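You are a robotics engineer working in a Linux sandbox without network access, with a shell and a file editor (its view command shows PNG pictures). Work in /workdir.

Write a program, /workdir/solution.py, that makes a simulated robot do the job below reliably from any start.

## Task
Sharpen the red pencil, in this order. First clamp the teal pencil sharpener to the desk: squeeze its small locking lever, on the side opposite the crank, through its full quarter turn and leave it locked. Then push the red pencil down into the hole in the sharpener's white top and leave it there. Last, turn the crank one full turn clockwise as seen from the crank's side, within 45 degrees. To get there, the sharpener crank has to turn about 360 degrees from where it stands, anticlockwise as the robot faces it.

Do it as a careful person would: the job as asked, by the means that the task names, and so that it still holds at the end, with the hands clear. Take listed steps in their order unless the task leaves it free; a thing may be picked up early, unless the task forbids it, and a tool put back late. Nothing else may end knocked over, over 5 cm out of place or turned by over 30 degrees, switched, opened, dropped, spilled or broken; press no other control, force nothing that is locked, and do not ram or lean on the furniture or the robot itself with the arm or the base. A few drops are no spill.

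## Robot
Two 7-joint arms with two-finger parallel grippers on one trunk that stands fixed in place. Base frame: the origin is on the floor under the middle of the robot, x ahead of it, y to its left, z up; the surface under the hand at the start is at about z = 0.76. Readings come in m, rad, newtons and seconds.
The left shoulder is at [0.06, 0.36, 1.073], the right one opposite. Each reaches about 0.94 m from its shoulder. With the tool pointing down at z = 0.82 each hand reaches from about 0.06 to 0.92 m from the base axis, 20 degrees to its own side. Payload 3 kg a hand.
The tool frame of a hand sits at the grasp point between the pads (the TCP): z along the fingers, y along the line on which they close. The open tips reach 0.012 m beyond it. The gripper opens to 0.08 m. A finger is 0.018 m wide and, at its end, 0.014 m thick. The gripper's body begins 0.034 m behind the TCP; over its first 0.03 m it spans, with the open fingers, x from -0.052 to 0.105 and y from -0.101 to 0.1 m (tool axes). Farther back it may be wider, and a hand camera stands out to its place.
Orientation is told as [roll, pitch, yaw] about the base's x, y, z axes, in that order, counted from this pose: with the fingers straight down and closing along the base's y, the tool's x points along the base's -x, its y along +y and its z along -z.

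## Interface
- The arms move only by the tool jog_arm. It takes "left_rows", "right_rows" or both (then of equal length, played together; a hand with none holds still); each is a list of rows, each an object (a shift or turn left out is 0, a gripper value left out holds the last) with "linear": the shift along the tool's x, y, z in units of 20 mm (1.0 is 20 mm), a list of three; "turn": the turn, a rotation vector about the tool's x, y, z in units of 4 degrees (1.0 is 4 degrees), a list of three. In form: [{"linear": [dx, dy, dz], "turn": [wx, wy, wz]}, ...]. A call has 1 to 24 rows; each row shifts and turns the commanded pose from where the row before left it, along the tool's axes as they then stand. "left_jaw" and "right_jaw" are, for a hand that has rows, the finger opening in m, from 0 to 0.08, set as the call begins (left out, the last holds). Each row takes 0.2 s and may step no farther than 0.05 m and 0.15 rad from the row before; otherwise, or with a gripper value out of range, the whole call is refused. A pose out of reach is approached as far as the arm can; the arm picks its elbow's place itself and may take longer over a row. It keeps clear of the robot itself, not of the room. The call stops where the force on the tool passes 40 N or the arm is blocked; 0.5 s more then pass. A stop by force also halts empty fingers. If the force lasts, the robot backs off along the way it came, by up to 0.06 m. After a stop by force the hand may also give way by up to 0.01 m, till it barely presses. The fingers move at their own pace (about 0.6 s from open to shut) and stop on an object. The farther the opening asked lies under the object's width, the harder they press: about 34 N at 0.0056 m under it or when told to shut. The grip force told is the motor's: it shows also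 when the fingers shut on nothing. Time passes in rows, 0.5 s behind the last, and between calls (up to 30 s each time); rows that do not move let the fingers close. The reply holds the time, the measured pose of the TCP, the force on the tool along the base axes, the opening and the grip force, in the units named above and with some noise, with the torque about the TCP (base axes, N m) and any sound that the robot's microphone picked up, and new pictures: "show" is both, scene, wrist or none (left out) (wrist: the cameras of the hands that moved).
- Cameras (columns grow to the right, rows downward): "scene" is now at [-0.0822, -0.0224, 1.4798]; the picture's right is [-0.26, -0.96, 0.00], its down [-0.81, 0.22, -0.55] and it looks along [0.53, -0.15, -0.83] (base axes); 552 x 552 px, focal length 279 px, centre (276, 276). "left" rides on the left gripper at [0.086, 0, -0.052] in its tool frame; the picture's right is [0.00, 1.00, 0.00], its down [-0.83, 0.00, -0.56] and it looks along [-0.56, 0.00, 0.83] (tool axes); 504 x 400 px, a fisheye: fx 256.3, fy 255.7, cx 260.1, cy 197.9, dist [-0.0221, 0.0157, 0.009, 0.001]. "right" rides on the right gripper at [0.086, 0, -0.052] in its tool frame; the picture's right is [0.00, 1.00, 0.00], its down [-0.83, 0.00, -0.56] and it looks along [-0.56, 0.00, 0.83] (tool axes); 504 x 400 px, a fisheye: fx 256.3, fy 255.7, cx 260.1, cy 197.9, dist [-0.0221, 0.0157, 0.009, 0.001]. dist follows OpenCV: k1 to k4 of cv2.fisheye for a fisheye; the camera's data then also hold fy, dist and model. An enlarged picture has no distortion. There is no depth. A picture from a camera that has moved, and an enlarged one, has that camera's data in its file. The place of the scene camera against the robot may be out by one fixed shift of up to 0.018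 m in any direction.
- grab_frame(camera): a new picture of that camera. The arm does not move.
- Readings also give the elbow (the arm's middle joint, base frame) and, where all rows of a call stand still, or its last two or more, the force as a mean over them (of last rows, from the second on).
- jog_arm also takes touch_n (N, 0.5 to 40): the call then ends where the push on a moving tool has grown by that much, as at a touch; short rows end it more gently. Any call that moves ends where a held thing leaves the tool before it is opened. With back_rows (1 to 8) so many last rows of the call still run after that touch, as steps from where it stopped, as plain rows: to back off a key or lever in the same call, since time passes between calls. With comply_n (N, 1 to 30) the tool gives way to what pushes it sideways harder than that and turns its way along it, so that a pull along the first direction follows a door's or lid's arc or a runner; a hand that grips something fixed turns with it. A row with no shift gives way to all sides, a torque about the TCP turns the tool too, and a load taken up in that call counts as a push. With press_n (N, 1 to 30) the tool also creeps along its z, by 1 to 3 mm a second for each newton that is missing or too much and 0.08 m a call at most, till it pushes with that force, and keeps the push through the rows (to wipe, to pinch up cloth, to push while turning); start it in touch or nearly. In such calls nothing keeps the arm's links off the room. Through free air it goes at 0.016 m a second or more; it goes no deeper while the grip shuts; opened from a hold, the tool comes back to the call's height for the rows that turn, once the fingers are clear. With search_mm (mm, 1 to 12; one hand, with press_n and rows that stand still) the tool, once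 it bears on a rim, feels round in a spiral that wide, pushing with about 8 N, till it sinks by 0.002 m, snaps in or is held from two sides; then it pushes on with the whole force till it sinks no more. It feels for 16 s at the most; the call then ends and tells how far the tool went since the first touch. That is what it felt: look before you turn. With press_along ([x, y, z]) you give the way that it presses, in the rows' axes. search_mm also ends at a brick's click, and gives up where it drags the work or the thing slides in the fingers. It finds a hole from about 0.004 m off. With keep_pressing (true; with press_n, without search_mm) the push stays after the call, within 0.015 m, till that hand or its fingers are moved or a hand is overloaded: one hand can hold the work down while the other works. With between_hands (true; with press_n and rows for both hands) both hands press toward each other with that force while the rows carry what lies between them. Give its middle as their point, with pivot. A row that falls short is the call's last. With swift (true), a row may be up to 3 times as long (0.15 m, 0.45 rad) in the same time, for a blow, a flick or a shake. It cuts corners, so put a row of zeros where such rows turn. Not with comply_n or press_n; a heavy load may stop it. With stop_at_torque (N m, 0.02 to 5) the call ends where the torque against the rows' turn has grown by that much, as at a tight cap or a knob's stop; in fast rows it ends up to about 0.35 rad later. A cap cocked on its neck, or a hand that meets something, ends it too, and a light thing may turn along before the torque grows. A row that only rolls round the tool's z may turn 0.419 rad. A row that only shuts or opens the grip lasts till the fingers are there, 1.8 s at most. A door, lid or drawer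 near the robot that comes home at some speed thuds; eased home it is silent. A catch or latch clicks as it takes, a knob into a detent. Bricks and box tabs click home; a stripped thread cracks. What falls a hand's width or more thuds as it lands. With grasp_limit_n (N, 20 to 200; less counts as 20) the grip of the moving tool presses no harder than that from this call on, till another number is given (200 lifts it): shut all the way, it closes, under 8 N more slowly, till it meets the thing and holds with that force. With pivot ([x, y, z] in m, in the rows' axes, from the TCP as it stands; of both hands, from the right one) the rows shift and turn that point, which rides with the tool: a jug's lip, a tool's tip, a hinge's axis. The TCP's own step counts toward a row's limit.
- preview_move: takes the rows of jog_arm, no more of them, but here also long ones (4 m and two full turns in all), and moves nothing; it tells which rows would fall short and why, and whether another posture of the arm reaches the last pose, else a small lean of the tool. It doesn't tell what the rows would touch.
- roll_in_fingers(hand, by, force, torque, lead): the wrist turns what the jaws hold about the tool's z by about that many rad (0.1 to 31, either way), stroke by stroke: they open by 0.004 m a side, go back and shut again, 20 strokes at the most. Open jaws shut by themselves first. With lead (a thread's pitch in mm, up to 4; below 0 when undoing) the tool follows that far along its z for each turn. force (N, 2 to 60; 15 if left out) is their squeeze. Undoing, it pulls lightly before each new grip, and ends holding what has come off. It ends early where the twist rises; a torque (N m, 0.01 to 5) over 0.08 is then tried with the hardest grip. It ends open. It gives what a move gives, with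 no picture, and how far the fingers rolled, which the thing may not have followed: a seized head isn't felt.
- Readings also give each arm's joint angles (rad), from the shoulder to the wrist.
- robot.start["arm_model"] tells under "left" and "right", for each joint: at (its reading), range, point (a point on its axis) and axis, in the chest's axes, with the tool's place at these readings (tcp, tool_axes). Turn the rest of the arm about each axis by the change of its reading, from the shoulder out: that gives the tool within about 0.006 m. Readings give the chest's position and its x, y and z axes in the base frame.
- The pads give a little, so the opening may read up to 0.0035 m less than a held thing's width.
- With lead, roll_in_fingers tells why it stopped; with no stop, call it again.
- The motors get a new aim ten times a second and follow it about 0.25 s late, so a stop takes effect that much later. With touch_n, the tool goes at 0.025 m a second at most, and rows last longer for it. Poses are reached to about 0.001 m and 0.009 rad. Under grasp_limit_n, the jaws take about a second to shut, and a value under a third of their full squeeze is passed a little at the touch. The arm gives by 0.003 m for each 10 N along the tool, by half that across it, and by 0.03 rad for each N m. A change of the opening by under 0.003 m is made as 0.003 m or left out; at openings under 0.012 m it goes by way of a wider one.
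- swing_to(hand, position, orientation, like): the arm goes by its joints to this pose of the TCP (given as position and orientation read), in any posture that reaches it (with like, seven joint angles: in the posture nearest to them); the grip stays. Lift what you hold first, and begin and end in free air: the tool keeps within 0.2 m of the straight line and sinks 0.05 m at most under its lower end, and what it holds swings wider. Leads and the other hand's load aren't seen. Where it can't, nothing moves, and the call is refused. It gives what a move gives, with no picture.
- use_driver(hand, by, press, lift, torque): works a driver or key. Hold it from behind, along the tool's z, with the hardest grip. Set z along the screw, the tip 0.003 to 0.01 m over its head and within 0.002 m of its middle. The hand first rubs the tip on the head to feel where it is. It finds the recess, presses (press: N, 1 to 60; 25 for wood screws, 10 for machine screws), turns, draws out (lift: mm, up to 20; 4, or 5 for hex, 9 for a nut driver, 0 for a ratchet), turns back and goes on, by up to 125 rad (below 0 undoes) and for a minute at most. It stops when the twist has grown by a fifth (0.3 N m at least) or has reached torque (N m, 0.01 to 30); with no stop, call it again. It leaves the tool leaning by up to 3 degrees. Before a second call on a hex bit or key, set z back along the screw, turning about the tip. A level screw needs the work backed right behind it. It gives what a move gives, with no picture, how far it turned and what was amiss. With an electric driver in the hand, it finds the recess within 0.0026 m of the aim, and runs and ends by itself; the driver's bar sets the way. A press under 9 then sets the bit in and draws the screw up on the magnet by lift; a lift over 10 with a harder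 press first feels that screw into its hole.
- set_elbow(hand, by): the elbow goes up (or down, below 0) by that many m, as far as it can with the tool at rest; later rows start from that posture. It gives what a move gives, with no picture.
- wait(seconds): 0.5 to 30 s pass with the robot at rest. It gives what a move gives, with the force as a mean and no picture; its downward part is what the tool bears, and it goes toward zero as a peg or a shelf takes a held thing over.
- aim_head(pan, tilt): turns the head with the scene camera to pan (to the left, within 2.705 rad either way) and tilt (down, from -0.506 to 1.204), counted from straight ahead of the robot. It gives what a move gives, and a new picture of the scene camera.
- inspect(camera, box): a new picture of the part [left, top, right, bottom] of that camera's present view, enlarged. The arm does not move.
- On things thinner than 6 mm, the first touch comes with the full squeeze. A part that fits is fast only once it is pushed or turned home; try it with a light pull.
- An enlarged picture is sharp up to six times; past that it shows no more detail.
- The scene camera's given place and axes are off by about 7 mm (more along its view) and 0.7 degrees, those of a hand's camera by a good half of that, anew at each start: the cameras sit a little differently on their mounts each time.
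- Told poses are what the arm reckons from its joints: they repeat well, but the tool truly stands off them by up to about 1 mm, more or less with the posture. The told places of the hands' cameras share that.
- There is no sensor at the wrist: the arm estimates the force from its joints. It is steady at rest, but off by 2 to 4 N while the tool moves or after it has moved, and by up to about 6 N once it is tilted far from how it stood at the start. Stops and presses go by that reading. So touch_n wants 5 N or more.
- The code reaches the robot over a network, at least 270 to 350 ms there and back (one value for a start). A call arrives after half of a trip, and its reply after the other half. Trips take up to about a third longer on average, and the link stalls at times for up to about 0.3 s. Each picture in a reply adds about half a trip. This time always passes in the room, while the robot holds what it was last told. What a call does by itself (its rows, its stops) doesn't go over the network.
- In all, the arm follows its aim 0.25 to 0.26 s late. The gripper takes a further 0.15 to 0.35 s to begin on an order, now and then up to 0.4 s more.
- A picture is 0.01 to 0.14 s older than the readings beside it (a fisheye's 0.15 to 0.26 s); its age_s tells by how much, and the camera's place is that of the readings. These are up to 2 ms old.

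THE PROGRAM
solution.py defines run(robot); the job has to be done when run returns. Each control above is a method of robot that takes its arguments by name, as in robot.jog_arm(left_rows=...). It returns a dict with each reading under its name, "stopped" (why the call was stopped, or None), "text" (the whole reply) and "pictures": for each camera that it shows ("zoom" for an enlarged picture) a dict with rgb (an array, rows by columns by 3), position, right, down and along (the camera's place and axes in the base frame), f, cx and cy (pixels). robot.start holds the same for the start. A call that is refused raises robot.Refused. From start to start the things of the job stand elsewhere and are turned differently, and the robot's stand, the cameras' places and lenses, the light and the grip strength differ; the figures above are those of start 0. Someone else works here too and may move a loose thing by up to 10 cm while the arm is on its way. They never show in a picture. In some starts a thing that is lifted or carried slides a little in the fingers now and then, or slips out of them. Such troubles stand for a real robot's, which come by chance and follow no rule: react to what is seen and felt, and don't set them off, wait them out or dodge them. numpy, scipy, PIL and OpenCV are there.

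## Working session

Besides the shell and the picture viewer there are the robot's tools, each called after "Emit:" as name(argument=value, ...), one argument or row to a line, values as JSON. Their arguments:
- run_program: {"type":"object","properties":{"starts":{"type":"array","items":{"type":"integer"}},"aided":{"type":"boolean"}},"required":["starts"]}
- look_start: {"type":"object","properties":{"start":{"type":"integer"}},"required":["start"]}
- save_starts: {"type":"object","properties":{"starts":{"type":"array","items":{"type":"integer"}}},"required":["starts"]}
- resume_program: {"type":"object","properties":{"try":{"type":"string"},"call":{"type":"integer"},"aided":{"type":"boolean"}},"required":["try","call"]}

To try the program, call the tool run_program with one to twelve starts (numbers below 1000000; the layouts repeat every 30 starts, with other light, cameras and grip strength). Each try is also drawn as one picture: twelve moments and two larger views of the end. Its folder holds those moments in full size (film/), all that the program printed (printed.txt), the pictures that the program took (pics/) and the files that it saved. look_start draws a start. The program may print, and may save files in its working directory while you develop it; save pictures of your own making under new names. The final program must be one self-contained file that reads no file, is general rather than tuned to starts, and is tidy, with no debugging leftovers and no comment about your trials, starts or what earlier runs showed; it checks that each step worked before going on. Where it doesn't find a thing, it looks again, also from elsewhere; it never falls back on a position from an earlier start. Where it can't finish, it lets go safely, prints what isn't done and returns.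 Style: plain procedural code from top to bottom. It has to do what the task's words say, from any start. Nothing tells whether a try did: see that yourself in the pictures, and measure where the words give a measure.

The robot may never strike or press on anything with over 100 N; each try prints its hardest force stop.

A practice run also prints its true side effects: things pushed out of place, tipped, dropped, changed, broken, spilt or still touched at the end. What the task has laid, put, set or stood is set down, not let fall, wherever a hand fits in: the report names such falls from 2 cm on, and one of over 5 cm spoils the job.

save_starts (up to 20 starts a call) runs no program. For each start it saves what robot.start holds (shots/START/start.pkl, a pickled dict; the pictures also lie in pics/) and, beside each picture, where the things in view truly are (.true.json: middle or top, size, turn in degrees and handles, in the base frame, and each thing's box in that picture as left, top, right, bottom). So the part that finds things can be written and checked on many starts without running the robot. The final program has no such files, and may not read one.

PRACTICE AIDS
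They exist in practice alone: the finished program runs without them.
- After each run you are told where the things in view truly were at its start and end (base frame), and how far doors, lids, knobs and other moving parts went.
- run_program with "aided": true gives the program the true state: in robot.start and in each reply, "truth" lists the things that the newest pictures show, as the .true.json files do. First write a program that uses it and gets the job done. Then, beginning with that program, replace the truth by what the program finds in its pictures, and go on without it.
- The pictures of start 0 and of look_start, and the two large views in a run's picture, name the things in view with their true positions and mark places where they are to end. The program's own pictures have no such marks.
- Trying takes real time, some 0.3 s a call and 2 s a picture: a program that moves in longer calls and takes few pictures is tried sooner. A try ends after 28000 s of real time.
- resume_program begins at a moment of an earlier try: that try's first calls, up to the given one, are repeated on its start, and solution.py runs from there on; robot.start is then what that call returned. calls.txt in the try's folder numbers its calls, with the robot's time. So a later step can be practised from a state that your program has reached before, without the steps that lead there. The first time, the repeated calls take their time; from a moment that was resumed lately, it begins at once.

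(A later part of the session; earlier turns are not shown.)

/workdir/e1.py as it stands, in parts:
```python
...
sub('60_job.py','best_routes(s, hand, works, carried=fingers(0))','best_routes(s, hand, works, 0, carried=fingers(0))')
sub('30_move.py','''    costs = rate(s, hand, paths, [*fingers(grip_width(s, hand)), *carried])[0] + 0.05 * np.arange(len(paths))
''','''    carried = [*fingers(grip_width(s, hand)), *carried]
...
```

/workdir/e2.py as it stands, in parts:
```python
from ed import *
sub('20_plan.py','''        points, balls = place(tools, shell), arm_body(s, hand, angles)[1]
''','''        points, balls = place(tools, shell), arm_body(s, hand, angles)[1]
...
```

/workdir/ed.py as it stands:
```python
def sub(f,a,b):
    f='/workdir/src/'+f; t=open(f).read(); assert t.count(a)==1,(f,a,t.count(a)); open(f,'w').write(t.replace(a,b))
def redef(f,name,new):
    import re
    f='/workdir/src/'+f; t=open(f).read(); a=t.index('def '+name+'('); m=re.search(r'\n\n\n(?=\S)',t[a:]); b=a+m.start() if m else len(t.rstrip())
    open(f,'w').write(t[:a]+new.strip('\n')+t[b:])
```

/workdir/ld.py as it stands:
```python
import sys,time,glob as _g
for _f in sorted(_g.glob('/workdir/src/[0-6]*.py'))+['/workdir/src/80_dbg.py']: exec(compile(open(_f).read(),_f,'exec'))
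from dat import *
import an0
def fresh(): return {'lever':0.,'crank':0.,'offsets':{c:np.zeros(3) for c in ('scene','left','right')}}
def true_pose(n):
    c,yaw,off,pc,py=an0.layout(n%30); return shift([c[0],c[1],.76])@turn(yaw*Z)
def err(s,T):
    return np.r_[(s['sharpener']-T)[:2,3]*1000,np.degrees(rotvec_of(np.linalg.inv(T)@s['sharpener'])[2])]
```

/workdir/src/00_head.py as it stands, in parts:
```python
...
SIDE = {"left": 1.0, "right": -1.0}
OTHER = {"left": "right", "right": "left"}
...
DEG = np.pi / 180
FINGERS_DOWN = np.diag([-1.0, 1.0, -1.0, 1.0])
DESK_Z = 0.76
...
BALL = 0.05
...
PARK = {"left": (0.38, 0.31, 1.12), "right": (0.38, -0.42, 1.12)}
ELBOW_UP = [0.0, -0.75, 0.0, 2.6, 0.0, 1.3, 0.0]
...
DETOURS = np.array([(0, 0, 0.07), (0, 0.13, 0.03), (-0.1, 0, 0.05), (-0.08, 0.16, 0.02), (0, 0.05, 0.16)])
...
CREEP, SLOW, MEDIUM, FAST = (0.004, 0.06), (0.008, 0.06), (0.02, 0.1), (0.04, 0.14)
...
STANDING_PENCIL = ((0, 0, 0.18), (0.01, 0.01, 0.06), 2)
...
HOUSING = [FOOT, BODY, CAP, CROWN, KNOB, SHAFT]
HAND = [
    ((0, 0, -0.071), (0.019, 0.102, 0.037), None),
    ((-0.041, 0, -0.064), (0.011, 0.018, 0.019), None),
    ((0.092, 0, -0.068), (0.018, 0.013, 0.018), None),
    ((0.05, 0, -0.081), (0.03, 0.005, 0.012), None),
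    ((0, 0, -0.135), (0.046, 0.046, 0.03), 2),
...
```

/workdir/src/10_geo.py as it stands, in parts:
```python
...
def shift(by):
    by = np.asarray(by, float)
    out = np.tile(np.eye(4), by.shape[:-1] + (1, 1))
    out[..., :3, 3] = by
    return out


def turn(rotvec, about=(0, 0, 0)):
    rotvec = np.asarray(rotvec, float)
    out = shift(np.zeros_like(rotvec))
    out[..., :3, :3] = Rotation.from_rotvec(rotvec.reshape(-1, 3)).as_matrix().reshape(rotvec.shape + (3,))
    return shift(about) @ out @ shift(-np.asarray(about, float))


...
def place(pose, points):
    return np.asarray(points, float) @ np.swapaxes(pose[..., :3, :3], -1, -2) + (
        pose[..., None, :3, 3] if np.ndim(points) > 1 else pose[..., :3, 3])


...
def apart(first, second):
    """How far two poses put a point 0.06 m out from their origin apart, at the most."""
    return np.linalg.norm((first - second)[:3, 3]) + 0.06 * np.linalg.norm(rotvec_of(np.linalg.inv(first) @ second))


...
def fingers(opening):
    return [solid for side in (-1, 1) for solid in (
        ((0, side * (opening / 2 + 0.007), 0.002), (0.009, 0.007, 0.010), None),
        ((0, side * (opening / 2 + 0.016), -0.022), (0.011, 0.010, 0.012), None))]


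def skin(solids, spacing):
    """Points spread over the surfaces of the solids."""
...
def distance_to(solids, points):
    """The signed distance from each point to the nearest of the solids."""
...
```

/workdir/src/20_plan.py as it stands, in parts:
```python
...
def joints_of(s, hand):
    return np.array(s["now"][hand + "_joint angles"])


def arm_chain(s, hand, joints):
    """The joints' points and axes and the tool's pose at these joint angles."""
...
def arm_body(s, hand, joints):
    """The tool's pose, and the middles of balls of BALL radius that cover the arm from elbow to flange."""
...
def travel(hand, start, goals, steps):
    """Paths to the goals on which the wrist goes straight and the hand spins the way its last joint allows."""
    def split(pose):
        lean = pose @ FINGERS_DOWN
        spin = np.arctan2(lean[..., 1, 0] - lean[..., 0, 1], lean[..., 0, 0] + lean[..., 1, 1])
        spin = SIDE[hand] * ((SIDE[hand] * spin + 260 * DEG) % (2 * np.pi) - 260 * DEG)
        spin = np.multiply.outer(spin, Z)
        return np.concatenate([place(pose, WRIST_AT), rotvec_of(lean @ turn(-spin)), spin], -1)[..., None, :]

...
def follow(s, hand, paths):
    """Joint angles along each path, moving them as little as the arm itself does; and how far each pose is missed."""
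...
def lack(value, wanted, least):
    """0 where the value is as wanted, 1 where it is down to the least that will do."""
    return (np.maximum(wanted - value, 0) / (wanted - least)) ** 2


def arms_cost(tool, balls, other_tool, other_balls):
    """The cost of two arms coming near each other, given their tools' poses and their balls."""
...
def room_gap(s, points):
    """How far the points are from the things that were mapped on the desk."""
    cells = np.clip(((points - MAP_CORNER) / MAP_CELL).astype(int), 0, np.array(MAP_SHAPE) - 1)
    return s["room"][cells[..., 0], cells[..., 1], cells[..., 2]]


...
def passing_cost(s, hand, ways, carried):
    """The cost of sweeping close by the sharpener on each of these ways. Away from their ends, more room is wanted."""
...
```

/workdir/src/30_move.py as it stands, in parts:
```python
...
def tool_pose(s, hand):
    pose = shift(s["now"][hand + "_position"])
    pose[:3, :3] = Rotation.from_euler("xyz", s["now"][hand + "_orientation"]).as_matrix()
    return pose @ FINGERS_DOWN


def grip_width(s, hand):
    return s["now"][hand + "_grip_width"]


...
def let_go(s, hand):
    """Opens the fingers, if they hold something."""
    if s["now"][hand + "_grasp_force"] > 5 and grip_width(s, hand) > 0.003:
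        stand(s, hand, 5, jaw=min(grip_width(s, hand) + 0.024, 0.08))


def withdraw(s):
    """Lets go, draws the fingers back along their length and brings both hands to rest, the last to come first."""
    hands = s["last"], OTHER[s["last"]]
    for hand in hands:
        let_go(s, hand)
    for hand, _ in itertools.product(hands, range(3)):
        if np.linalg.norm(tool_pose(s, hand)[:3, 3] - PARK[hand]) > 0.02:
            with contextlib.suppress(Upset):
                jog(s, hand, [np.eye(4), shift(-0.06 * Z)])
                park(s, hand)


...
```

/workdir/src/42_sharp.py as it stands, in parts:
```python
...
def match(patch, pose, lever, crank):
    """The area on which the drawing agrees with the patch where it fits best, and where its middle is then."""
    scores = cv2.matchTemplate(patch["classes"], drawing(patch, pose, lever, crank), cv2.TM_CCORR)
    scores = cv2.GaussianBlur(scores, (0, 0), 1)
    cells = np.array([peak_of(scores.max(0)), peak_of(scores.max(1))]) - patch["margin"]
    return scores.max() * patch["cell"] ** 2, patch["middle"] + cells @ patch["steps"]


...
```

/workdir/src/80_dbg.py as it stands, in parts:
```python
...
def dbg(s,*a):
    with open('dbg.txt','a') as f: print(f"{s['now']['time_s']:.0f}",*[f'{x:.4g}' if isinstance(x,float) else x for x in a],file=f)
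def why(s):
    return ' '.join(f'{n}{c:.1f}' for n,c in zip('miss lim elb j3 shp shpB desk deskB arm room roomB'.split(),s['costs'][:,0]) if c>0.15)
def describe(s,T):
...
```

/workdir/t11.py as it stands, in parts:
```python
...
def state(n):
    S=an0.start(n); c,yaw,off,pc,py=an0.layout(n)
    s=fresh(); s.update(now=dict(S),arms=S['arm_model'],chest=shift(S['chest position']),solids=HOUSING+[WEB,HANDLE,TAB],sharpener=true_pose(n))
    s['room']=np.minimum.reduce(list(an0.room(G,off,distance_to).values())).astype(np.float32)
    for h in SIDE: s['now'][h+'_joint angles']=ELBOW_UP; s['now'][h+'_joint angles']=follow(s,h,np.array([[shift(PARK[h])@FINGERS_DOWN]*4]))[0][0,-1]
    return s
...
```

```bash
cd /workdir && python - <<'EOF'
import glob,re,numpy as np
P=[];S=[]
for f in sorted(glob.glob('runs/03[4-9]_start*/dbg.txt')):
    for l in open(f):
        m=re.match(r'(\d+) (park|swing) (\w+) \[(.*)\]',l)
        if m:
            v=np.array(m[4].split(),float)
            (P if m[2]=='park' else S).append((f[5:17],m[1],m[3],v))
c=np.array([p[3].min() for p in P]); print(len(P),np.percentile(c,[50,90,99]))
for p in P:
    if p[3].min()>1.3: print('park',p[:3],p[3].round(1))
print(len(S))
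for p in S:
    if abs(p[3][2])>0.7 or abs(p[3][0])>0.8: print('swing',p[:3],p[3])
EOF
grep -h "tied bunch" -r runs/03[4-8]_start*/printed.txt | head -3; awk '$1>124 && $1<146' runs/039_start86/trace.txt | cut -c1-165
```

```text
1156 [0.01   0.14   0.7545]
park ('034_start204', '461', 'left') [  54.2   46.8  123.3 1527.   855.9]
park ('035_start234', '397', 'left') [ 3.6  3.6  3.5 39.9  4.8]
park ('036_start240', '496', 'right') [27492.1 20484.8 30249.7 21051.8 20616.3 79145.9]
park ('036_start240', '500', 'right') [2.22110e+04 4.50000e+00 2.74246e+04 2.39649e+04 2.24874e+04 9.14378e+04]
park ('039_start86/', '130', 'left') [ 3.1 36.7  3.   4.3  2.9 11.5 15.4]
227
swing ('034_start194', '500', 'left') [ 1.17 -1.09 -0.74  2.56 -0.64  1.53  0.78]
swing ('034_start202', '170', 'left') [ 0.82 -0.88 -0.52  2.59 -0.41  1.37  0.54]
swing ('034_start204', '466', 'left') [ 2.39  1.01 -2.46  2.57  0.56  1.48 -0.4 ]
swing ('034_start205', '157', 'left') [ 0.97 -0.96 -0.63  2.59 -0.52  1.43  0.65]
swing ('034_start205', '292', 'left') [ 0.88 -0.91 -0.57  2.59 -0.45  1.39  0.59]
swing ('034_start206', '129', 'left') [ 0.83 -0.9  -0.53  2.61 -0.42  1.37  0.56]
swing ('034_start207', '251', 'left') [ 0.83 -0.88 -0.53  2.59 -0.41  1.37  0.55]
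swing ('035_start211', '251', 'left') [ 1.   -0.98 -0.65  2.58 -0.53  1.44  0.67]
swing ('035_start213', '173', 'left') [ 0.92 -0.94 -0.6   2.6  -0.48  1.4   0.62]
swing ('035_start216', '162', 'left') [ 0.93 -0.93 -0.6   2.59 -0.48  1.41  0.63]
swing ('035_start219', '171', 'left') [ 0.81 -0.88 -0.52  2.6  -0.4   1.36  0.54]
swing ('035_start234', '402', 'left') [ 2.35  1.04 -2.44  2.57  0.59  1.5  -0.43]
swing ('036_start226', '173', 'left') [ 0.87 -0.92 -0.57  2.6  -0.45  1.38  0.58]
swing ('036_start230', '163', 'left') [ 0.85 -0.91 -0.55  2.61 -0.43  1.37  0.57]
swing ('036_start232', '172', 'left') [ 0.91 -0.93 -0.59  2.6  -0.47  1.4   0.61]
swing ('036_start235', '166', 'left') [ 0.89 -0.92 -0.58  2.6  -0.46  1.39  0.59]
swing ('036_start236', '172', 'left') [ 0.91 -0.93 -0.59  2.6  -0.47  1.4   0.61]
swing ('036_start240', '261', 'left') [ 0.81 -0.89 -0.52  2.61 -0.41  1.36  0.55]
swing ('036_start243', '168', 'left') [ 1.   -0.97 -0.65  2.58 -0.53  1.45  0.68]
swing ('036_start264', '500', 'left') [ 0.91 -0.93 -0.58  2.6  -0.47  1.41  0.62]
swing ('038_start236', '182', 'left') [ 0.9  -0.93 -0.59  2.6  -0.46  1.4   0.6 ]
swing ('038_start295', '175', 'left') [ 0.99 -0.97 -0.64  2.58 -0.52  1.44  0.66]
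swing ('038_start297', '178', 'left') [ 1.   -0.98 -0.65  2.58 -0.53  1.44  0.67]
swing ('039_start64/', '451', 'left') [ 0.97 -0.96 -0.63  2.59 -0.51  1.43  0.66]
swing ('039_start86/', '136', 'left') [-1.78  1.26  2.33  2.55 -0.78  1.68  0.94]
125.1 | [ 304.8 -310.1  805.3] [  -0.6   25.2 -107.1] F[-1.8, -0.2, -1.4] T[-0.03, -0.15, -0.02] w0.0063 J[1.183, 1.19, 0.215, 0.834, -0.421, 1.531, -0.461] | [ 379.
126.3 | [ 305.3 -309.9  849.2] [   0.1   25.2 -106.9] F[0.1, 0.4, -1.3] T[-0.03, 0.12, -0.01] w0.0 J[1.18, 1.103, 0.216, 0.881, -0.421, 1.566, -0.464] | [ 379.6 -420
129.7 | [ 299.5 -327.1  890. ] [   0.4   25.  -106.7] F[-0.5, 0.3, -1.6] T[0.09, -0.05, 0.06] w0.0 J[1.098, 1.358, 0.89, 0.457, -1.054, 1.885, -0.436] | [ 379.6 -420
136.2 | [ 379.3  309.8 1118.2] [ 0.  -0.3  0. ] F[0.7, 0.1, -1.6] T[0.08, 0.1, 0.04] w0.0 J[-1.78, 1.265, 2.328, 2.552, -0.777, 1.682, 0.942] | [ 379.7 -420.4 1120. 
142.3 | [ 380.1  309.6 1120.1] [ 0.   0.1 -0.1] F[0.5, 0.6, -0.4] T[0.01, 0.06, 0.16] w0.0 J[0.051, -0.752, 0.087, 2.616, 0.061, 1.279, 0.096] | [ 379.6 -420.5 1120.
```

```bash
cd /workdir && for a in "036_start240 490 520" "034_start204 455 475" "035_start234 390 410"; do set -- $a; echo == $1; awk -v a=$2 -v b=$3 '$1>=a && $1<=b' runs/$1/dbg.txt | cut -c1-150; awk -v a=$2 -v b=$3 '$1>=a && $1<=b' runs/$1/trace.txt | sed -E 's/F\[[^]]*\] T\[[^]]*\] //g' | cut -c1-330; done
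```

```text
== 036_start240
490 stroke z[-0.05 -0.65 -0.76] yaw179 0.09548  0.0132 0.013 [-0.5, -4.6, 8.4] []
496 park right [27492.1  20484.81 30249.72 21051.82 20616.34 79145.9 ]
500 park right [22210.95     4.49 27424.55 23964.86 22487.35 91437.85]
504 park right [0.02 6.35 0.65 5.17 0.46 4.57]
512 swing right [ 0.61 -0.94 -0.62  2.58 -0.49  1.41  0.29]
492.1 | [ 380.2  310.2 1119.7] [ 0.  -0.3  0.1] w0.0307 J[0.316, -0.761, -0.134, 2.621, -0.098, 1.274, 0.25] | [650.  -73.3 869.2] [ 49.5  -1.8 176.5] w0.03 J[0.684, 0.967, -0.07, 1.155, -0.557, 1.648, -2.327] | None
494.2 | [ 380.2  310.2 1119.7] [ 0.  -0.3  0.1] w0.0307 J[0.316, -0.761, -0.134, 2.621, -0.098, 1.274, 0.25] | [660.5 -46.3 889.2] [ 49.   -1.8 176.4] w0.03 J[0.702, 1.063, -0.068, 0.93, -0.545, 1.763, -2.379] | None
496.2 | [ 380.2  310.2 1119.7] [ 0.  -0.3  0.1] w0.0307 J[0.316, -0.761, -0.134, 2.621, -0.098, 1.274, 0.25] | [662.6 -17.4 914.2] [ 49.1  -1.9 176.5] w0.03 J[0.728, 1.3, -0.08, 0.445, -0.55, 1.995, -2.489] | None
497.6 | [ 380.2  310.2 1119.7] [ 0.  -0.3  0.1] w0.0307 J[0.316, -0.761, -0.134, 2.621, -0.098, 1.274, 0.25] | [660.7 -19.1 960. ] [ 49.1  -1.9 176.5] w0.03 J[0.737, 1.248, -0.106, 0.431, -0.546, 2.049, -2.532] | None
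498.6 | [ 380.3  310.2 1119.7] [ 0.  -0.3  0.1] w0.0307 J[0.316, -0.761, -0.134, 2.621, -0.098, 1.274, 0.25] | [660.7 -19.  960.2] [ 49.1  -1.9 176.5] w0.03 J[0.738, 1.248, -0.106, 0.431, -0.546, 2.049, -2.532] | None
499.7 | [ 380.2  310.2 1119.7] [ 0.  -0.3  0.1] w0.0307 J[0.316, -0.761, -0.134, 2.621, -0.098, 1.274, 0.25] | [659.8 -17.6 961.2] [ 49.1  -1.9 176.5] w0.03 J[0.742, 1.237, -0.115, 0.45, -0.538, 2.044, -2.527] | None
501.2 | [ 380.3  310.3 1119.6] [ 0.  -0.3  0.1] w0.0307 J[0.316, -0.761, -0.134, 2.621, -0.098, 1.274, 0.25] | [657.8 -18.7 983.6] [ 49.1  -1.9 176.5] w0.03 J[0.764, 1.194, -0.183, 0.476, -0.489, 2.053, -2.552] | None
502.3 | [ 380.3  310.3 1119.7] [ 0.  -0.3  0.1] w0.0307 J[0.316, -0.761, -0.134, 2.621, -0.098, 1.274, 0.25] | [657.9 -18.9 983.3] [ 49.1  -1.9 176.5] w0.03 J[0.764, 1.203, -0.185, 0.463, -0.487, 2.058, -2.555] | None
503.7 | [ 380.3  310.2 1119.6] [ 0.  -0.3  0.1] w0.0307 J[0.316, -0.761, -0.133, 2.621, -0.098, 1.274, 0.25] | [657.1 -18.2 984.6] [ 49.   -2.1 176.6] w0.03 J[0.838, 1.182, -0.407, 0.538, -0.3, 2.011, -2.588] | None
509.5 | [ 380.3  310.3 1119.6] [ 0.  -0.3  0.1] w0.0307 J[0.316, -0.761, -0.134, 2.621, -0.098, 1.274, 0.25] | [ 434.8 -343.7 1081.1] [-7.5  6.1 35.2] w0.03 J[0.899, -0.686, -0.681, 2.529, -0.585, 1.307, -0.073] | None
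511.5 | [ 380.3  310.  1119.7] [ 0.  -0.3  0.1] w0.0307 J[0.316, -0.761, -0.133, 2.621, -0.098, 1.274, 0.25] | [ 380.6 -419.7 1119.6] [0.1 0.  0.2] w0.03 J[0.607, -0.937, -0.616, 2.585, -0.489, 1.414, 0.29] | None
513.7 | [ 380.1  310.1 1119.7] [ 0.  -0.3  0.1] w0.0307 J[0.316, -0.761, -0.133, 2.621, -0.098, 1.274, 0.25] | [ 380.1 -419.9 1119.5] [-0.1 -0.1  0.2] w0.03 J[-0.061, -0.75, -0.101, 2.616, -0.073, 1.271, -0.117] | None
517.2 | [557.9  42.4 995.7] [ -0.2 -10.7 -80.3] w0.0796 J[0.691, 0.159, -0.154, 2.105, 0.243, 0.775, -1.026] | [ 379.8 -420.  1120. ] [-0.1 -0.2  0.1] w0.03 J[-0.061, -0.752, -0.103, 2.616, -0.075, 1.272, -0.117] | None
520.0 | [494.8  10.6 998.6] [  0.2 -10.6 -44.9] w0.0796 J[0.812, 0.04, -0.136, 2.274, 0.037, 0.642, -0.138] | [ 379.8 -419.9 1120. ] [-0.1 -0.2  0.2] w0.03 J[-0.061, -0.752, -0.103, 2.616, -0.075, 1.272, -0.117] | None
== 034_start204
461 park left [  54.2    46.81  123.32 1526.97  855.92]
466 swing left [ 2.39  1.01 -2.46  2.57  0.56  1.48 -0.4 ]
456.4 | [605.8  65.9 871.2] [ 34.5  -8.5 -69.5] w0.03 J[1.34, 0.62, -0.84, 2.244, -0.307, 0.017, -0.155] | [ 380.6 -421.1 1118.5] [0.1 0.  0.1] w0.08 J[-0.038, -0.747, -0.126, 2.615, -0.087, 1.272, -0.105] | None
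458.4 | [580.2  69.6 894.2] [ 34.5  -8.5 -69.9] w0.03 J[1.482, 0.541, -0.956, 2.337, -0.335, 0.031, -0.143] | [ 380.7 -421.1 1118.5] [0.1 0.1 0.1] w0.08 J[-0.038, -0.747, -0.126, 2.615, -0.087, 1.272, -0.105] | None
461.0 | [545.4  64.3 943.2] [ 34.5  -8.4 -69.9] w0.03 J[1.794, 0.41, -1.227, 2.424, -0.4, 0.14, -0.106] | [ 380.7 -421.1 1118.5] [0.1 0.1 0.1] w0.08 J[-0.038, -0.747, -0.126, 2.615, -0.087, 1.272, -0.105] | None
465.6 | [ 380.1  309.3 1121.7] [0.1 0.2 0.3] w0.03 J[2.388, 1.012, -2.459, 2.573, 0.564, 1.482, -0.4] | [ 380.6 -421.1 1118.6] [0.1 0.  0.1] w0.08 J[-0.038, -0.747, -0.126, 2.615, -0.087, 1.272, -0.105] | None
471.4 | [ 380.1  310.4 1120.1] [0.  0.1 0.2] w0.03 J[0.052, -0.754, 0.084, 2.618, 0.059, 1.278, 0.099] | [ 380.6 -421.1 1118.5] [0.1 0.1 0.1] w0.08 J[-0.038, -0.747, -0.126, 2.615, -0.087, 1.272, -0.105] | None
== 035_start234
391 stroke z[-0.29 -0.42 -0.86] yaw-63 0.08991  0.0132 0.0132 [4.4, 2.9, 7.4] []
397 park left [ 3.59  3.65  3.52 39.91  4.8 ]
402 swing left [ 2.35  1.04 -2.44  2.57  0.59  1.5  -0.43]
390.9 | [604.6  66.1 869.9] [ 35.8 -14.3 -72.6] w0.0132 J[1.302, 0.635, -0.672, 2.269, 0.52, -0.164, -0.894] | [ 381.  -419.8 1120.7] [ 0.  -0.1  0.2] w0.0799 J[-0.03, -0.749, -0.127, 2.611, -0.091, 1.276, -0.099] | None
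393.0 | [604.5  66.  870. ] [ 35.8 -14.3 -72.6] w0.0302 J[1.302, 0.635, -0.674, 2.269, 0.52, -0.164, -0.892] | [ 381.2 -419.8 1120.7] [ 0.  -0.1  0.2] w0.0799 J[-0.03, -0.749, -0.127, 2.611, -0.091, 1.274, -0.099] | None
395.0 | [577.4  72.3 893.8] [ 35.3 -14.2 -72.5] w0.0302 J[1.457, 0.555, -0.799, 2.37, 0.538, -0.138, -0.899] | [ 381.2 -419.9 1120.6] [ 0.  -0.1  0.2] w0.0799 J[-0.03, -0.749, -0.127, 2.611, -0.091, 1.276, -0.099] | None
397.4 | [541.4  73.7 941.5] [ 35.3 -14.2 -72.5] w0.0302 J[1.852, 0.494, -1.148, 2.485, 0.565, -0.042, -0.892] | [ 381.2 -419.8 1120.6] [ 0.  -0.1  0.2] w0.0799 J[-0.03, -0.749, -0.127, 2.611, -0.091, 1.276, -0.099] | None
402.3 | [ 379.5  309.3 1120.8] [ 0.1 -0.1  0. ] w0.0302 J[2.351, 1.044, -2.438, 2.574, 0.595, 1.499, -0.435] | [ 381.1 -420.  1120.7] [ 0.  -0.1  0.2] w0.0799 J[-0.03, -0.749, -0.127, 2.611, -0.091, 1.274, -0.099] | None
407.9 | [ 379.7  310.2 1119.9] [ 0.1  0.1 -0.1] w0.0302 J[0.051, -0.756, 0.086, 2.618, 0.059, 1.278, 0.094] | [ 381.2 -419.8 1120.7] [ 0.  -0.1  0.2] w0.0799 J[-0.03, -0.749, -0.127, 2.611, -0.091, 1.274, -0.099] | None
```

```bash
cd /workdir && cat > t33.py <<'EOF'
from t11 import *
s=state(26)
off=np.zeros(3)
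for J in ([-1.78,1.265,2.328,2.552,-.777,1.682,.942],[2.388,1.012,-2.459,2.573,.564,1.482,-.4],[1.17,-1.09,-.74,2.56,-.64,1.53,.78],[1.794,.41,-1.227,2.424,-.4,.14,-.106],[1.098,1.358,.89,.457,-1.054,1.885,-.436]):
    Q=np.linspace(J,[.05,-.75,.085,2.616,.06,1.28,.096],21)
    T,B=arm_body(s,'left',Q)
    P=place(T,skin(HAND+fingers(.03),.02))
    print('tcp',T[::4,:3,3].round(2).tolist(),'hand gap',room_gap(s,P).min().round(3),'balls',(room_gap(s,B).min()-BALL).round(3))
s['now']['left_joint angles']=[1.098,1.358,.89,.457,-1.054,1.885,-.436]
tool=arm_chain(s,'left',joints_of(s,'left'))[2]; rest=shift(PARK['left'])@FINGERS_DOWN
o=DETOURS[3]
path=np.array([[shift(o/2)@tool,shift(o)@tool,*travel('left',shift(o)@tool,rest,8)]])
j,m=follow(s,'left',path); print(j[0]); print(room_gap(s,arm_body(s,'left',j[0])[1]).min(-1)-BALL)
EOF
OMP_NUM_THREADS=1 python t33.py; cat src/93_ik.py; grep -n " 461\.\| 458\." runs/034_start204/calls.txt | cut -c1-100;  grep -n " 494\.\| 492\." runs/036_start240/calls.txt | cut -c1-100
```

```text
tcp [[0.38, 0.31, 1.12], [0.33, 0.25, 0.97], [0.29, 0.28, 0.89], [0.31, 0.33, 0.9], [0.36, 0.34, 0.99], [0.38, 0.31, 1.12]] hand gap 0.093 balls -0.034
tcp [[0.38, 0.31, 1.12], [0.36, 0.37, 0.96], [0.32, 0.34, 0.89], [0.33, 0.29, 0.91], [0.37, 0.28, 1.01], [0.38, 0.31, 1.12]] hand gap 0.068 balls 0.088
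tcp [[0.38, 0.31, 1.12], [0.37, 0.32, 1.15], [0.36, 0.32, 1.16], [0.36, 0.31, 1.15], [0.37, 0.31, 1.14], [0.38, 0.31, 1.12]] hand gap 0.129 balls 0.014
tcp [[0.55, 0.07, 0.94], [0.53, 0.13, 0.92], [0.51, 0.18, 0.95], [0.48, 0.22, 1.01], [0.44, 0.27, 1.07], [0.38, 0.31, 1.12]] hand gap 0.137 balls 0.093
tcp [[0.3, -0.33, 0.89], [0.36, -0.3, 1.03], [0.43, -0.18, 1.11], [0.47, -0.01, 1.15], [0.45, 0.18, 1.15], [0.38, 0.31, 1.12]] hand gap 0.137 balls 0.127
[[ 0.6   1.06  1.1   1.4  -1.    1.7  -0.08]
 [ 0.35  0.91  1.23  1.82 -0.93  1.59  0.05]
 [ 0.06  0.76  1.37  2.07 -0.88  1.47  0.24]
 [-0.3   0.65  1.59  2.27 -0.82  1.37  0.38]
 [-0.7   0.68  1.87  2.43 -0.81  1.35  0.52]
 [-1.01  0.82  2.07  2.55 -0.83  1.4   0.66]
 [-1.26  0.97  2.19  2.62 -0.83  1.47  0.76]
 [-1.47  1.11  2.27  2.64 -0.82  1.55  0.83]
 [-1.64  1.21  2.32  2.62 -0.8   1.62  0.89]
 [-1.78  1.26  2.33  2.54 -0.77  1.69  0.94]]
[ 0.36  0.29  0.23  0.18  0.12  0.07  0.03 -0.   -0.03 -0.03]

def run(robot):
    s = {"robot": robot, "now": dict(robot.start), "arms": robot.start["arm_model"], "last": "left",
         "chest": shift(robot.start["chest position"]), "room": np.ones(MAP_SHAPE, np.float32),
         "sharpener": shift(-Z), "solids": HOUSING}
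    for hand in SIDE:
        go(s, hand, [shift(PARK[hand]) @ FINGERS_DOWN], FAST)
    hand = "right"
    def show(t): print(t, s["now"]["time_s"], joints_of(s, hand), s["now"]["right_elbow"], s["now"]["right_position"], s["now"]["stopped"])
    show("start")
    for like in ([0.4, -0.85, -0.5, 2.6, -0.35, 1.33, 0.15], [-1.0, -0.9, 0.6, 2.6, 0.45, 1.4, -0.6], [2.2, 0.94, -2.54, 2.59, 0.48, 1.41, -0.5], [1.0, -1.3, -0.8, 2.59, -0.8, 1.7, 0.6]):
        for how in ("elbow", "swing"):
            try:
                call(s, "swing_to", hand=hand, position=list(PARK[hand]), orientation=[0, 0, 0], like=like); show("set")
                if how == "elbow":
                    call(s, "set_elbow", hand=hand, by=0.3)
                else:
                    call(s, "swing_to", hand=hand, position=list(PARK[hand]), orientation=[0, 0, 0], like=[0, -0.75, 0, 2.6, 0, 1.3, 0])
                show(how)
            except Upset as e:
                print(e)
208:208 458.4 s jog_arm
209:209 461.0 s jog_arm
214:214 492.1 s jog_arm
215:215 494.2 s jog_arm
```

```bash
cd /workdir && cat > e4.py <<'EOF'
from ed import *
redef('20_plan.py','rate','''
def posture_cost(s, hand, joints, carried=()):
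    """The cost of each series of joint angles, under about 1 where it is safe.

    It counts joint limits, posture, the sharpener, the desk, the other things on it and the other arm.
    """
    low, high = np.transpose(s["arms"][hand]["range"])
    shell = skin([*HAND, *carried], 0.016)
    inward = np.linalg.inv(s["sharpener"])
    other = arm_body(s, OTHER[hand], joints_of(s, OTHER[hand]))
    worst = 0
    for angles in np.swapaxes(joints, 0, 1):
        tools, balls = arm_body(s, hand, angles)
        points = place(tools, shell)
        gap = distance_to(s["solids"], place(inward @ tools, shell)).min(-1)
        worst = np.maximum(worst, [
            lack(np.minimum(angles - low, high - angles).min(-1), 0.45, 0.08),
            lack(angles[:, 3], 1.2, 0.6),
            lack(-np.abs(angles[:, 2]), -0.7, -1.7),
            lack(gap, 0.012, 0.004) + lack(gap, 0.004, 0.003),
            lack(distance_to(s["solids"], place(inward, balls)).min(-1) - BALL, 0.03, 0.005),
            lack(points[..., 2].min(-1) - DESK_Z, 0.03, 0.012),
            lack(balls[..., 2].min(-1) - BALL - DESK_Z, 0.13, 0.06),
            arms_cost(tools, balls, *other),
            lack(room_gap(s, points).min(-1), 0.04, 0.015),
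            lack(room_gap(s, balls).min(-1) - BALL, 0.07, 0.03)])
    s["costs"] = worst  #DBG
    return worst.sum(0)


def rate(s, hand, paths, carried=()):
    """The cost of each path of the tool, counting what is out of reach, and the joint angles along it."""
    joints, misses = follow(s, hand, paths)
    return posture_cost(s, hand, joints, carried) + lack(-misses.max(1), -0.001, -0.004), joints
''')
sub('80_dbg.py',"'miss lim elb","'lim elb")
redef('30_move.py','park','''
def swing_to_rest(s, hand):
    """Brings the arm to rest by its joints, with the elbow up. False if that is refused."""
    dbg(s, "swing", hand, joints_of(s, hand))  #DBG
    try:
        call(s, "swing_to", hand=hand, position=list(PARK[hand]), orientation=[0, 0, 0], like=ELBOW_UP)
    except Upset:
        dbg(s, "REFUSED")  #DBG
        return False
    return True


def park(s, hand, carried=()):
    """Takes the hand from free air to its resting place by the safest of a few ways."""
    tool, rest = tool_pose(s, hand), shift(PARK[hand]) @ FINGERS_DOWN
    carried = [*fingers(grip_width(s, hand)), *carried]
    paths = np.array([travel(hand, tool, rest, 10)] + [
        [shift(offset / 2) @ tool, shift(offset) @ tool, *travel(hand, shift(offset) @ tool, rest, 8)]
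        for offset in DETOURS * (1, SIDE[hand], 1)])
    costs = rate(s, hand, paths, carried)[0] + passing_cost(s, hand, paths, carried) + 0.05 * np.arange(len(paths))
    joints = np.linspace(joints_of(s, hand), ELBOW_UP, 11)[None, 1:]
    swing = arm_chain(s, hand, joints)[2]
    sag = min(tool[2, 3], rest[2, 3]) - swing[..., 2, 3].min()
    swing_cost = posture_cost(s, hand, joints, carried) + passing_cost(s, hand, swing, carried) + lack(-sag, -0.03, -0.04)
    dbg(s, "park", hand, costs, swing_cost)  #DBG
    if costs.min() < swing_cost[0] + 0.7 or not swing_to_rest(s, hand):
        go(s, hand, paths[costs.argmin()], FAST)
        if abs(joints_of(s, hand)[2]) > 0.35:
            swing_to_rest(s, hand)
''')
redef('30_move.py','withdraw','''
def back_off(s, hand):
    """Draws the fingers back along their length, less far if that would stretch the arm."""
    tool = tool_pose(s, hand)
    poses = tool @ shift(-np.outer([0.06, 0.035, 0.015], Z))
    jog(s, hand, [tool, poses[np.argmin(rate(s, hand, poses[:, None])[0] + (0, 0.5, 1))]])


def withdraw(s):
    """Lets go and brings both hands to rest, the last to come first."""
    hands = s["last"], OTHER[s["last"]]
    for hand in hands:
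        let_go(s, hand)
    for hand, _ in itertools.product(hands, range(3)):
        if np.linalg.norm(tool_pose(s, hand)[:3, 3] - PARK[hand]) > 0.02:
            with contextlib.suppress(Upset):
                back_off(s, hand)
                park(s, hand)
''')
EOF
python e4.py; cat > t34.py <<'EOF'
from t11 import *
import re
def dbg(s,*a): print('   ',*a)
def go(s,h,p,*a,**k): print('    GO'); raise StopIteration
def call(s,*a,**k): raise StopIteration
def setj(s,h,J):
    s['now'][h+'_joint angles']=list(J); T=arm_chain(s,h,np.array(J))[2]
    s['now'][h+'_position']=T[:3,3]; s['now'][h+'_orientation']=Rotation.from_matrix((T@FINGERS_DOWN)[:3,:3]).as_euler('xyz'); s['now'][h+'_grip_width']=.03
def jog(s,h,path,*a,**k):
    J=follow(s,h,np.array([[path[-1]]*3]))[0][0,-1]; print('    back',round(apart(path[0],path[-1]),3),J); setj(s,h,J)
import t11
for name in ('dbg','go','call','jog'): park.__globals__[name]=globals()[name]
for run,n,h,J in (('036_start240',0,'right',[0.702,1.063,-0.068,0.93,-0.545,1.763,-2.379]),('034_start204',24,'left',[1.482,0.541,-0.956,2.337,-0.335,0.031,-0.143]),('035_start234',24,'left',[1.457,0.555,-0.799,2.37,0.538,-0.138,-0.899]),('039_start86',26,'left',[1.18,1.103,0.216,0.881,-0.421,1.566,-0.464])):
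    s=state(n); s['solids']=HOUSING+[STANDING_PENCIL]
    if n==0: s['sharpener']=shift([.579,-.073,.76])@turn(-2*DEG*Z)
    setj(s,h,J); print(run); back_off(s,h)
    try: park(s,h)
    except StopIteration: pass
EOF
OMP_NUM_THREADS=1 python t34.py; grep measured runs/036_start240/dbg.txt | tail -1; sed -n 1,8p ld.py
```

```text
036_start240
    back 0.015 [ 0.71  1.11 -0.07  0.83 -0.54  1.82 -2.4 ]
    park right [113.86  11.32   1.61  99.39 208.32   6.12] [6.05]
    GO
034_start204
    back 0.06 [ 1.8   0.41 -1.23  2.43 -0.4   0.14 -0.11]
    park left [  53.38   46.02  123.16  857.46 1533.85   49.68] [4.37]
    swing left [ 1.8   0.41 -1.23  2.43 -0.4   0.14 -0.11]
035_start234
    back 0.06 [ 1.85  0.5  -1.15  2.48  0.58 -0.04 -0.9 ]
    park left [ 3.58  3.64  3.51  4.72 26.92  3.84] [6.17]
    GO
039_start86
    back 0.015 [ 1.2   1.13  0.21  0.8  -0.42  1.62 -0.48]
    park left [0.15 5.   0.15 0.43 0.35 4.56] [6.53]
    GO
544 measured [578.96 -73.03] err  lever 90.57 crank 351.4 q [0.83 0.88 0.85 0.79 0.85 0.88] [] [0.31 3.42 0.61 1.26 0.02 0.93]
import sys,time,glob as _g
for _f in sorted(_g.glob('/workdir/src/[0-6]*.py'))+['/workdir/src/80_dbg.py']: exec(compile(open(_f).read(),_f,'exec'))
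from dat import *
import an0
def fresh(): return {'lever':0.,'crank':0.,'offsets':{c:np.zeros(3) for c in ('scene','left','right')}}
def true_pose(n):
    c,yaw,off,pc,py=an0.layout(n%30); return shift([c[0],c[1],.76])@turn(yaw*Z)
def err(s,T):
```

```bash
cd /workdir && cat >> t34.py <<'EOF'
    hand=h; tool=tool_pose(s,h); carried=fingers(.03)
    joints = np.linspace(joints_of(s, hand), ELBOW_UP, 11)[None, 1:]
    swing = arm_chain(s, hand, joints)[2]
    print('      ',posture_cost(s, hand, joints, carried),why(s), passing_cost(s, hand, swing, carried),tool[2,3],swing[0,:,2,3], s['arms'][h]['range'])
EOF
OMP_NUM_THREADS=1 python t34.py
```

```text
036_start240
    back 0.015 [ 0.71  1.11 -0.07  0.83 -0.54  1.82 -2.4 ]
    park right [113.86  11.32   1.61  99.39 208.32   6.12] [6.05]
    GO
       [6.05] room4.8 roomB1.1 [0.] 0.8990368711644051 [0.95 1.   1.04 1.08 1.11 1.13 1.14 1.15 1.14 1.13] [[-2.86234, 2.86234], [-1.72788, 1.72788], [-2.86234, 2.86234], [0.10472, 3.03687], [-2.86234, 2.86234], [-0.57596, 3.12414], [-3.64774, 2.07694]]
034_start204
    back 0.06 [ 1.8   0.41 -1.23  2.43 -0.4   0.14 -0.11]
    park left [  53.38   46.02  123.16  857.46 1533.85   49.68] [4.37]
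    swing left [ 1.8   0.41 -1.23  2.43 -0.4   0.14 -0.11]
       [4.37] j30.2 room4.2 [0.] 0.9426907979161265 [0.92 0.92 0.93 0.95 0.98 1.01 1.04 1.07 1.1  1.13] [[-2.86234, 2.86234], [-1.72788, 1.72788], [-2.86234, 2.86234], [0.10472, 3.03687], [-2.86234, 2.86234], [-0.57596, 3.12414], [-3.64774, 2.07694]]
035_start234
    back 0.06 [ 1.85  0.5  -1.15  2.48  0.58 -0.04 -0.9 ]
    park left [ 3.58  3.64  3.51  4.72 26.92  3.84] [6.17]
    GO
       [4.32] room4.2 [0.] 0.9415500288730513 [0.91 0.9  0.91 0.93 0.96 1.   1.04 1.07 1.1  1.13] [[-2.86234, 2.86234], [-1.72788, 1.72788], [-2.86234, 2.86234], [0.10472, 3.03687], [-2.86234, 2.86234], [-0.57596, 3.12414], [-3.64774, 2.07694]]
039_start86
    back 0.015 [ 1.2   1.13  0.21  0.8  -0.42  1.62 -0.48]
    park left [0.15 5.   0.15 0.43 0.35 4.56] [6.53]
    GO
       [6.53] arm6.4 [0.] 0.8629974515480279 [0.92 0.98 1.03 1.07 1.11 1.13 1.15 1.15 1.14 1.13] [[-2.86234, 2.86234], [-1.72788, 1.72788], [-2.86234, 2.86234], [0.10472, 3.03687], [-2.86234, 2.86234], [-0.57596, 3.12414], [-3.64774, 2.07694]]
```

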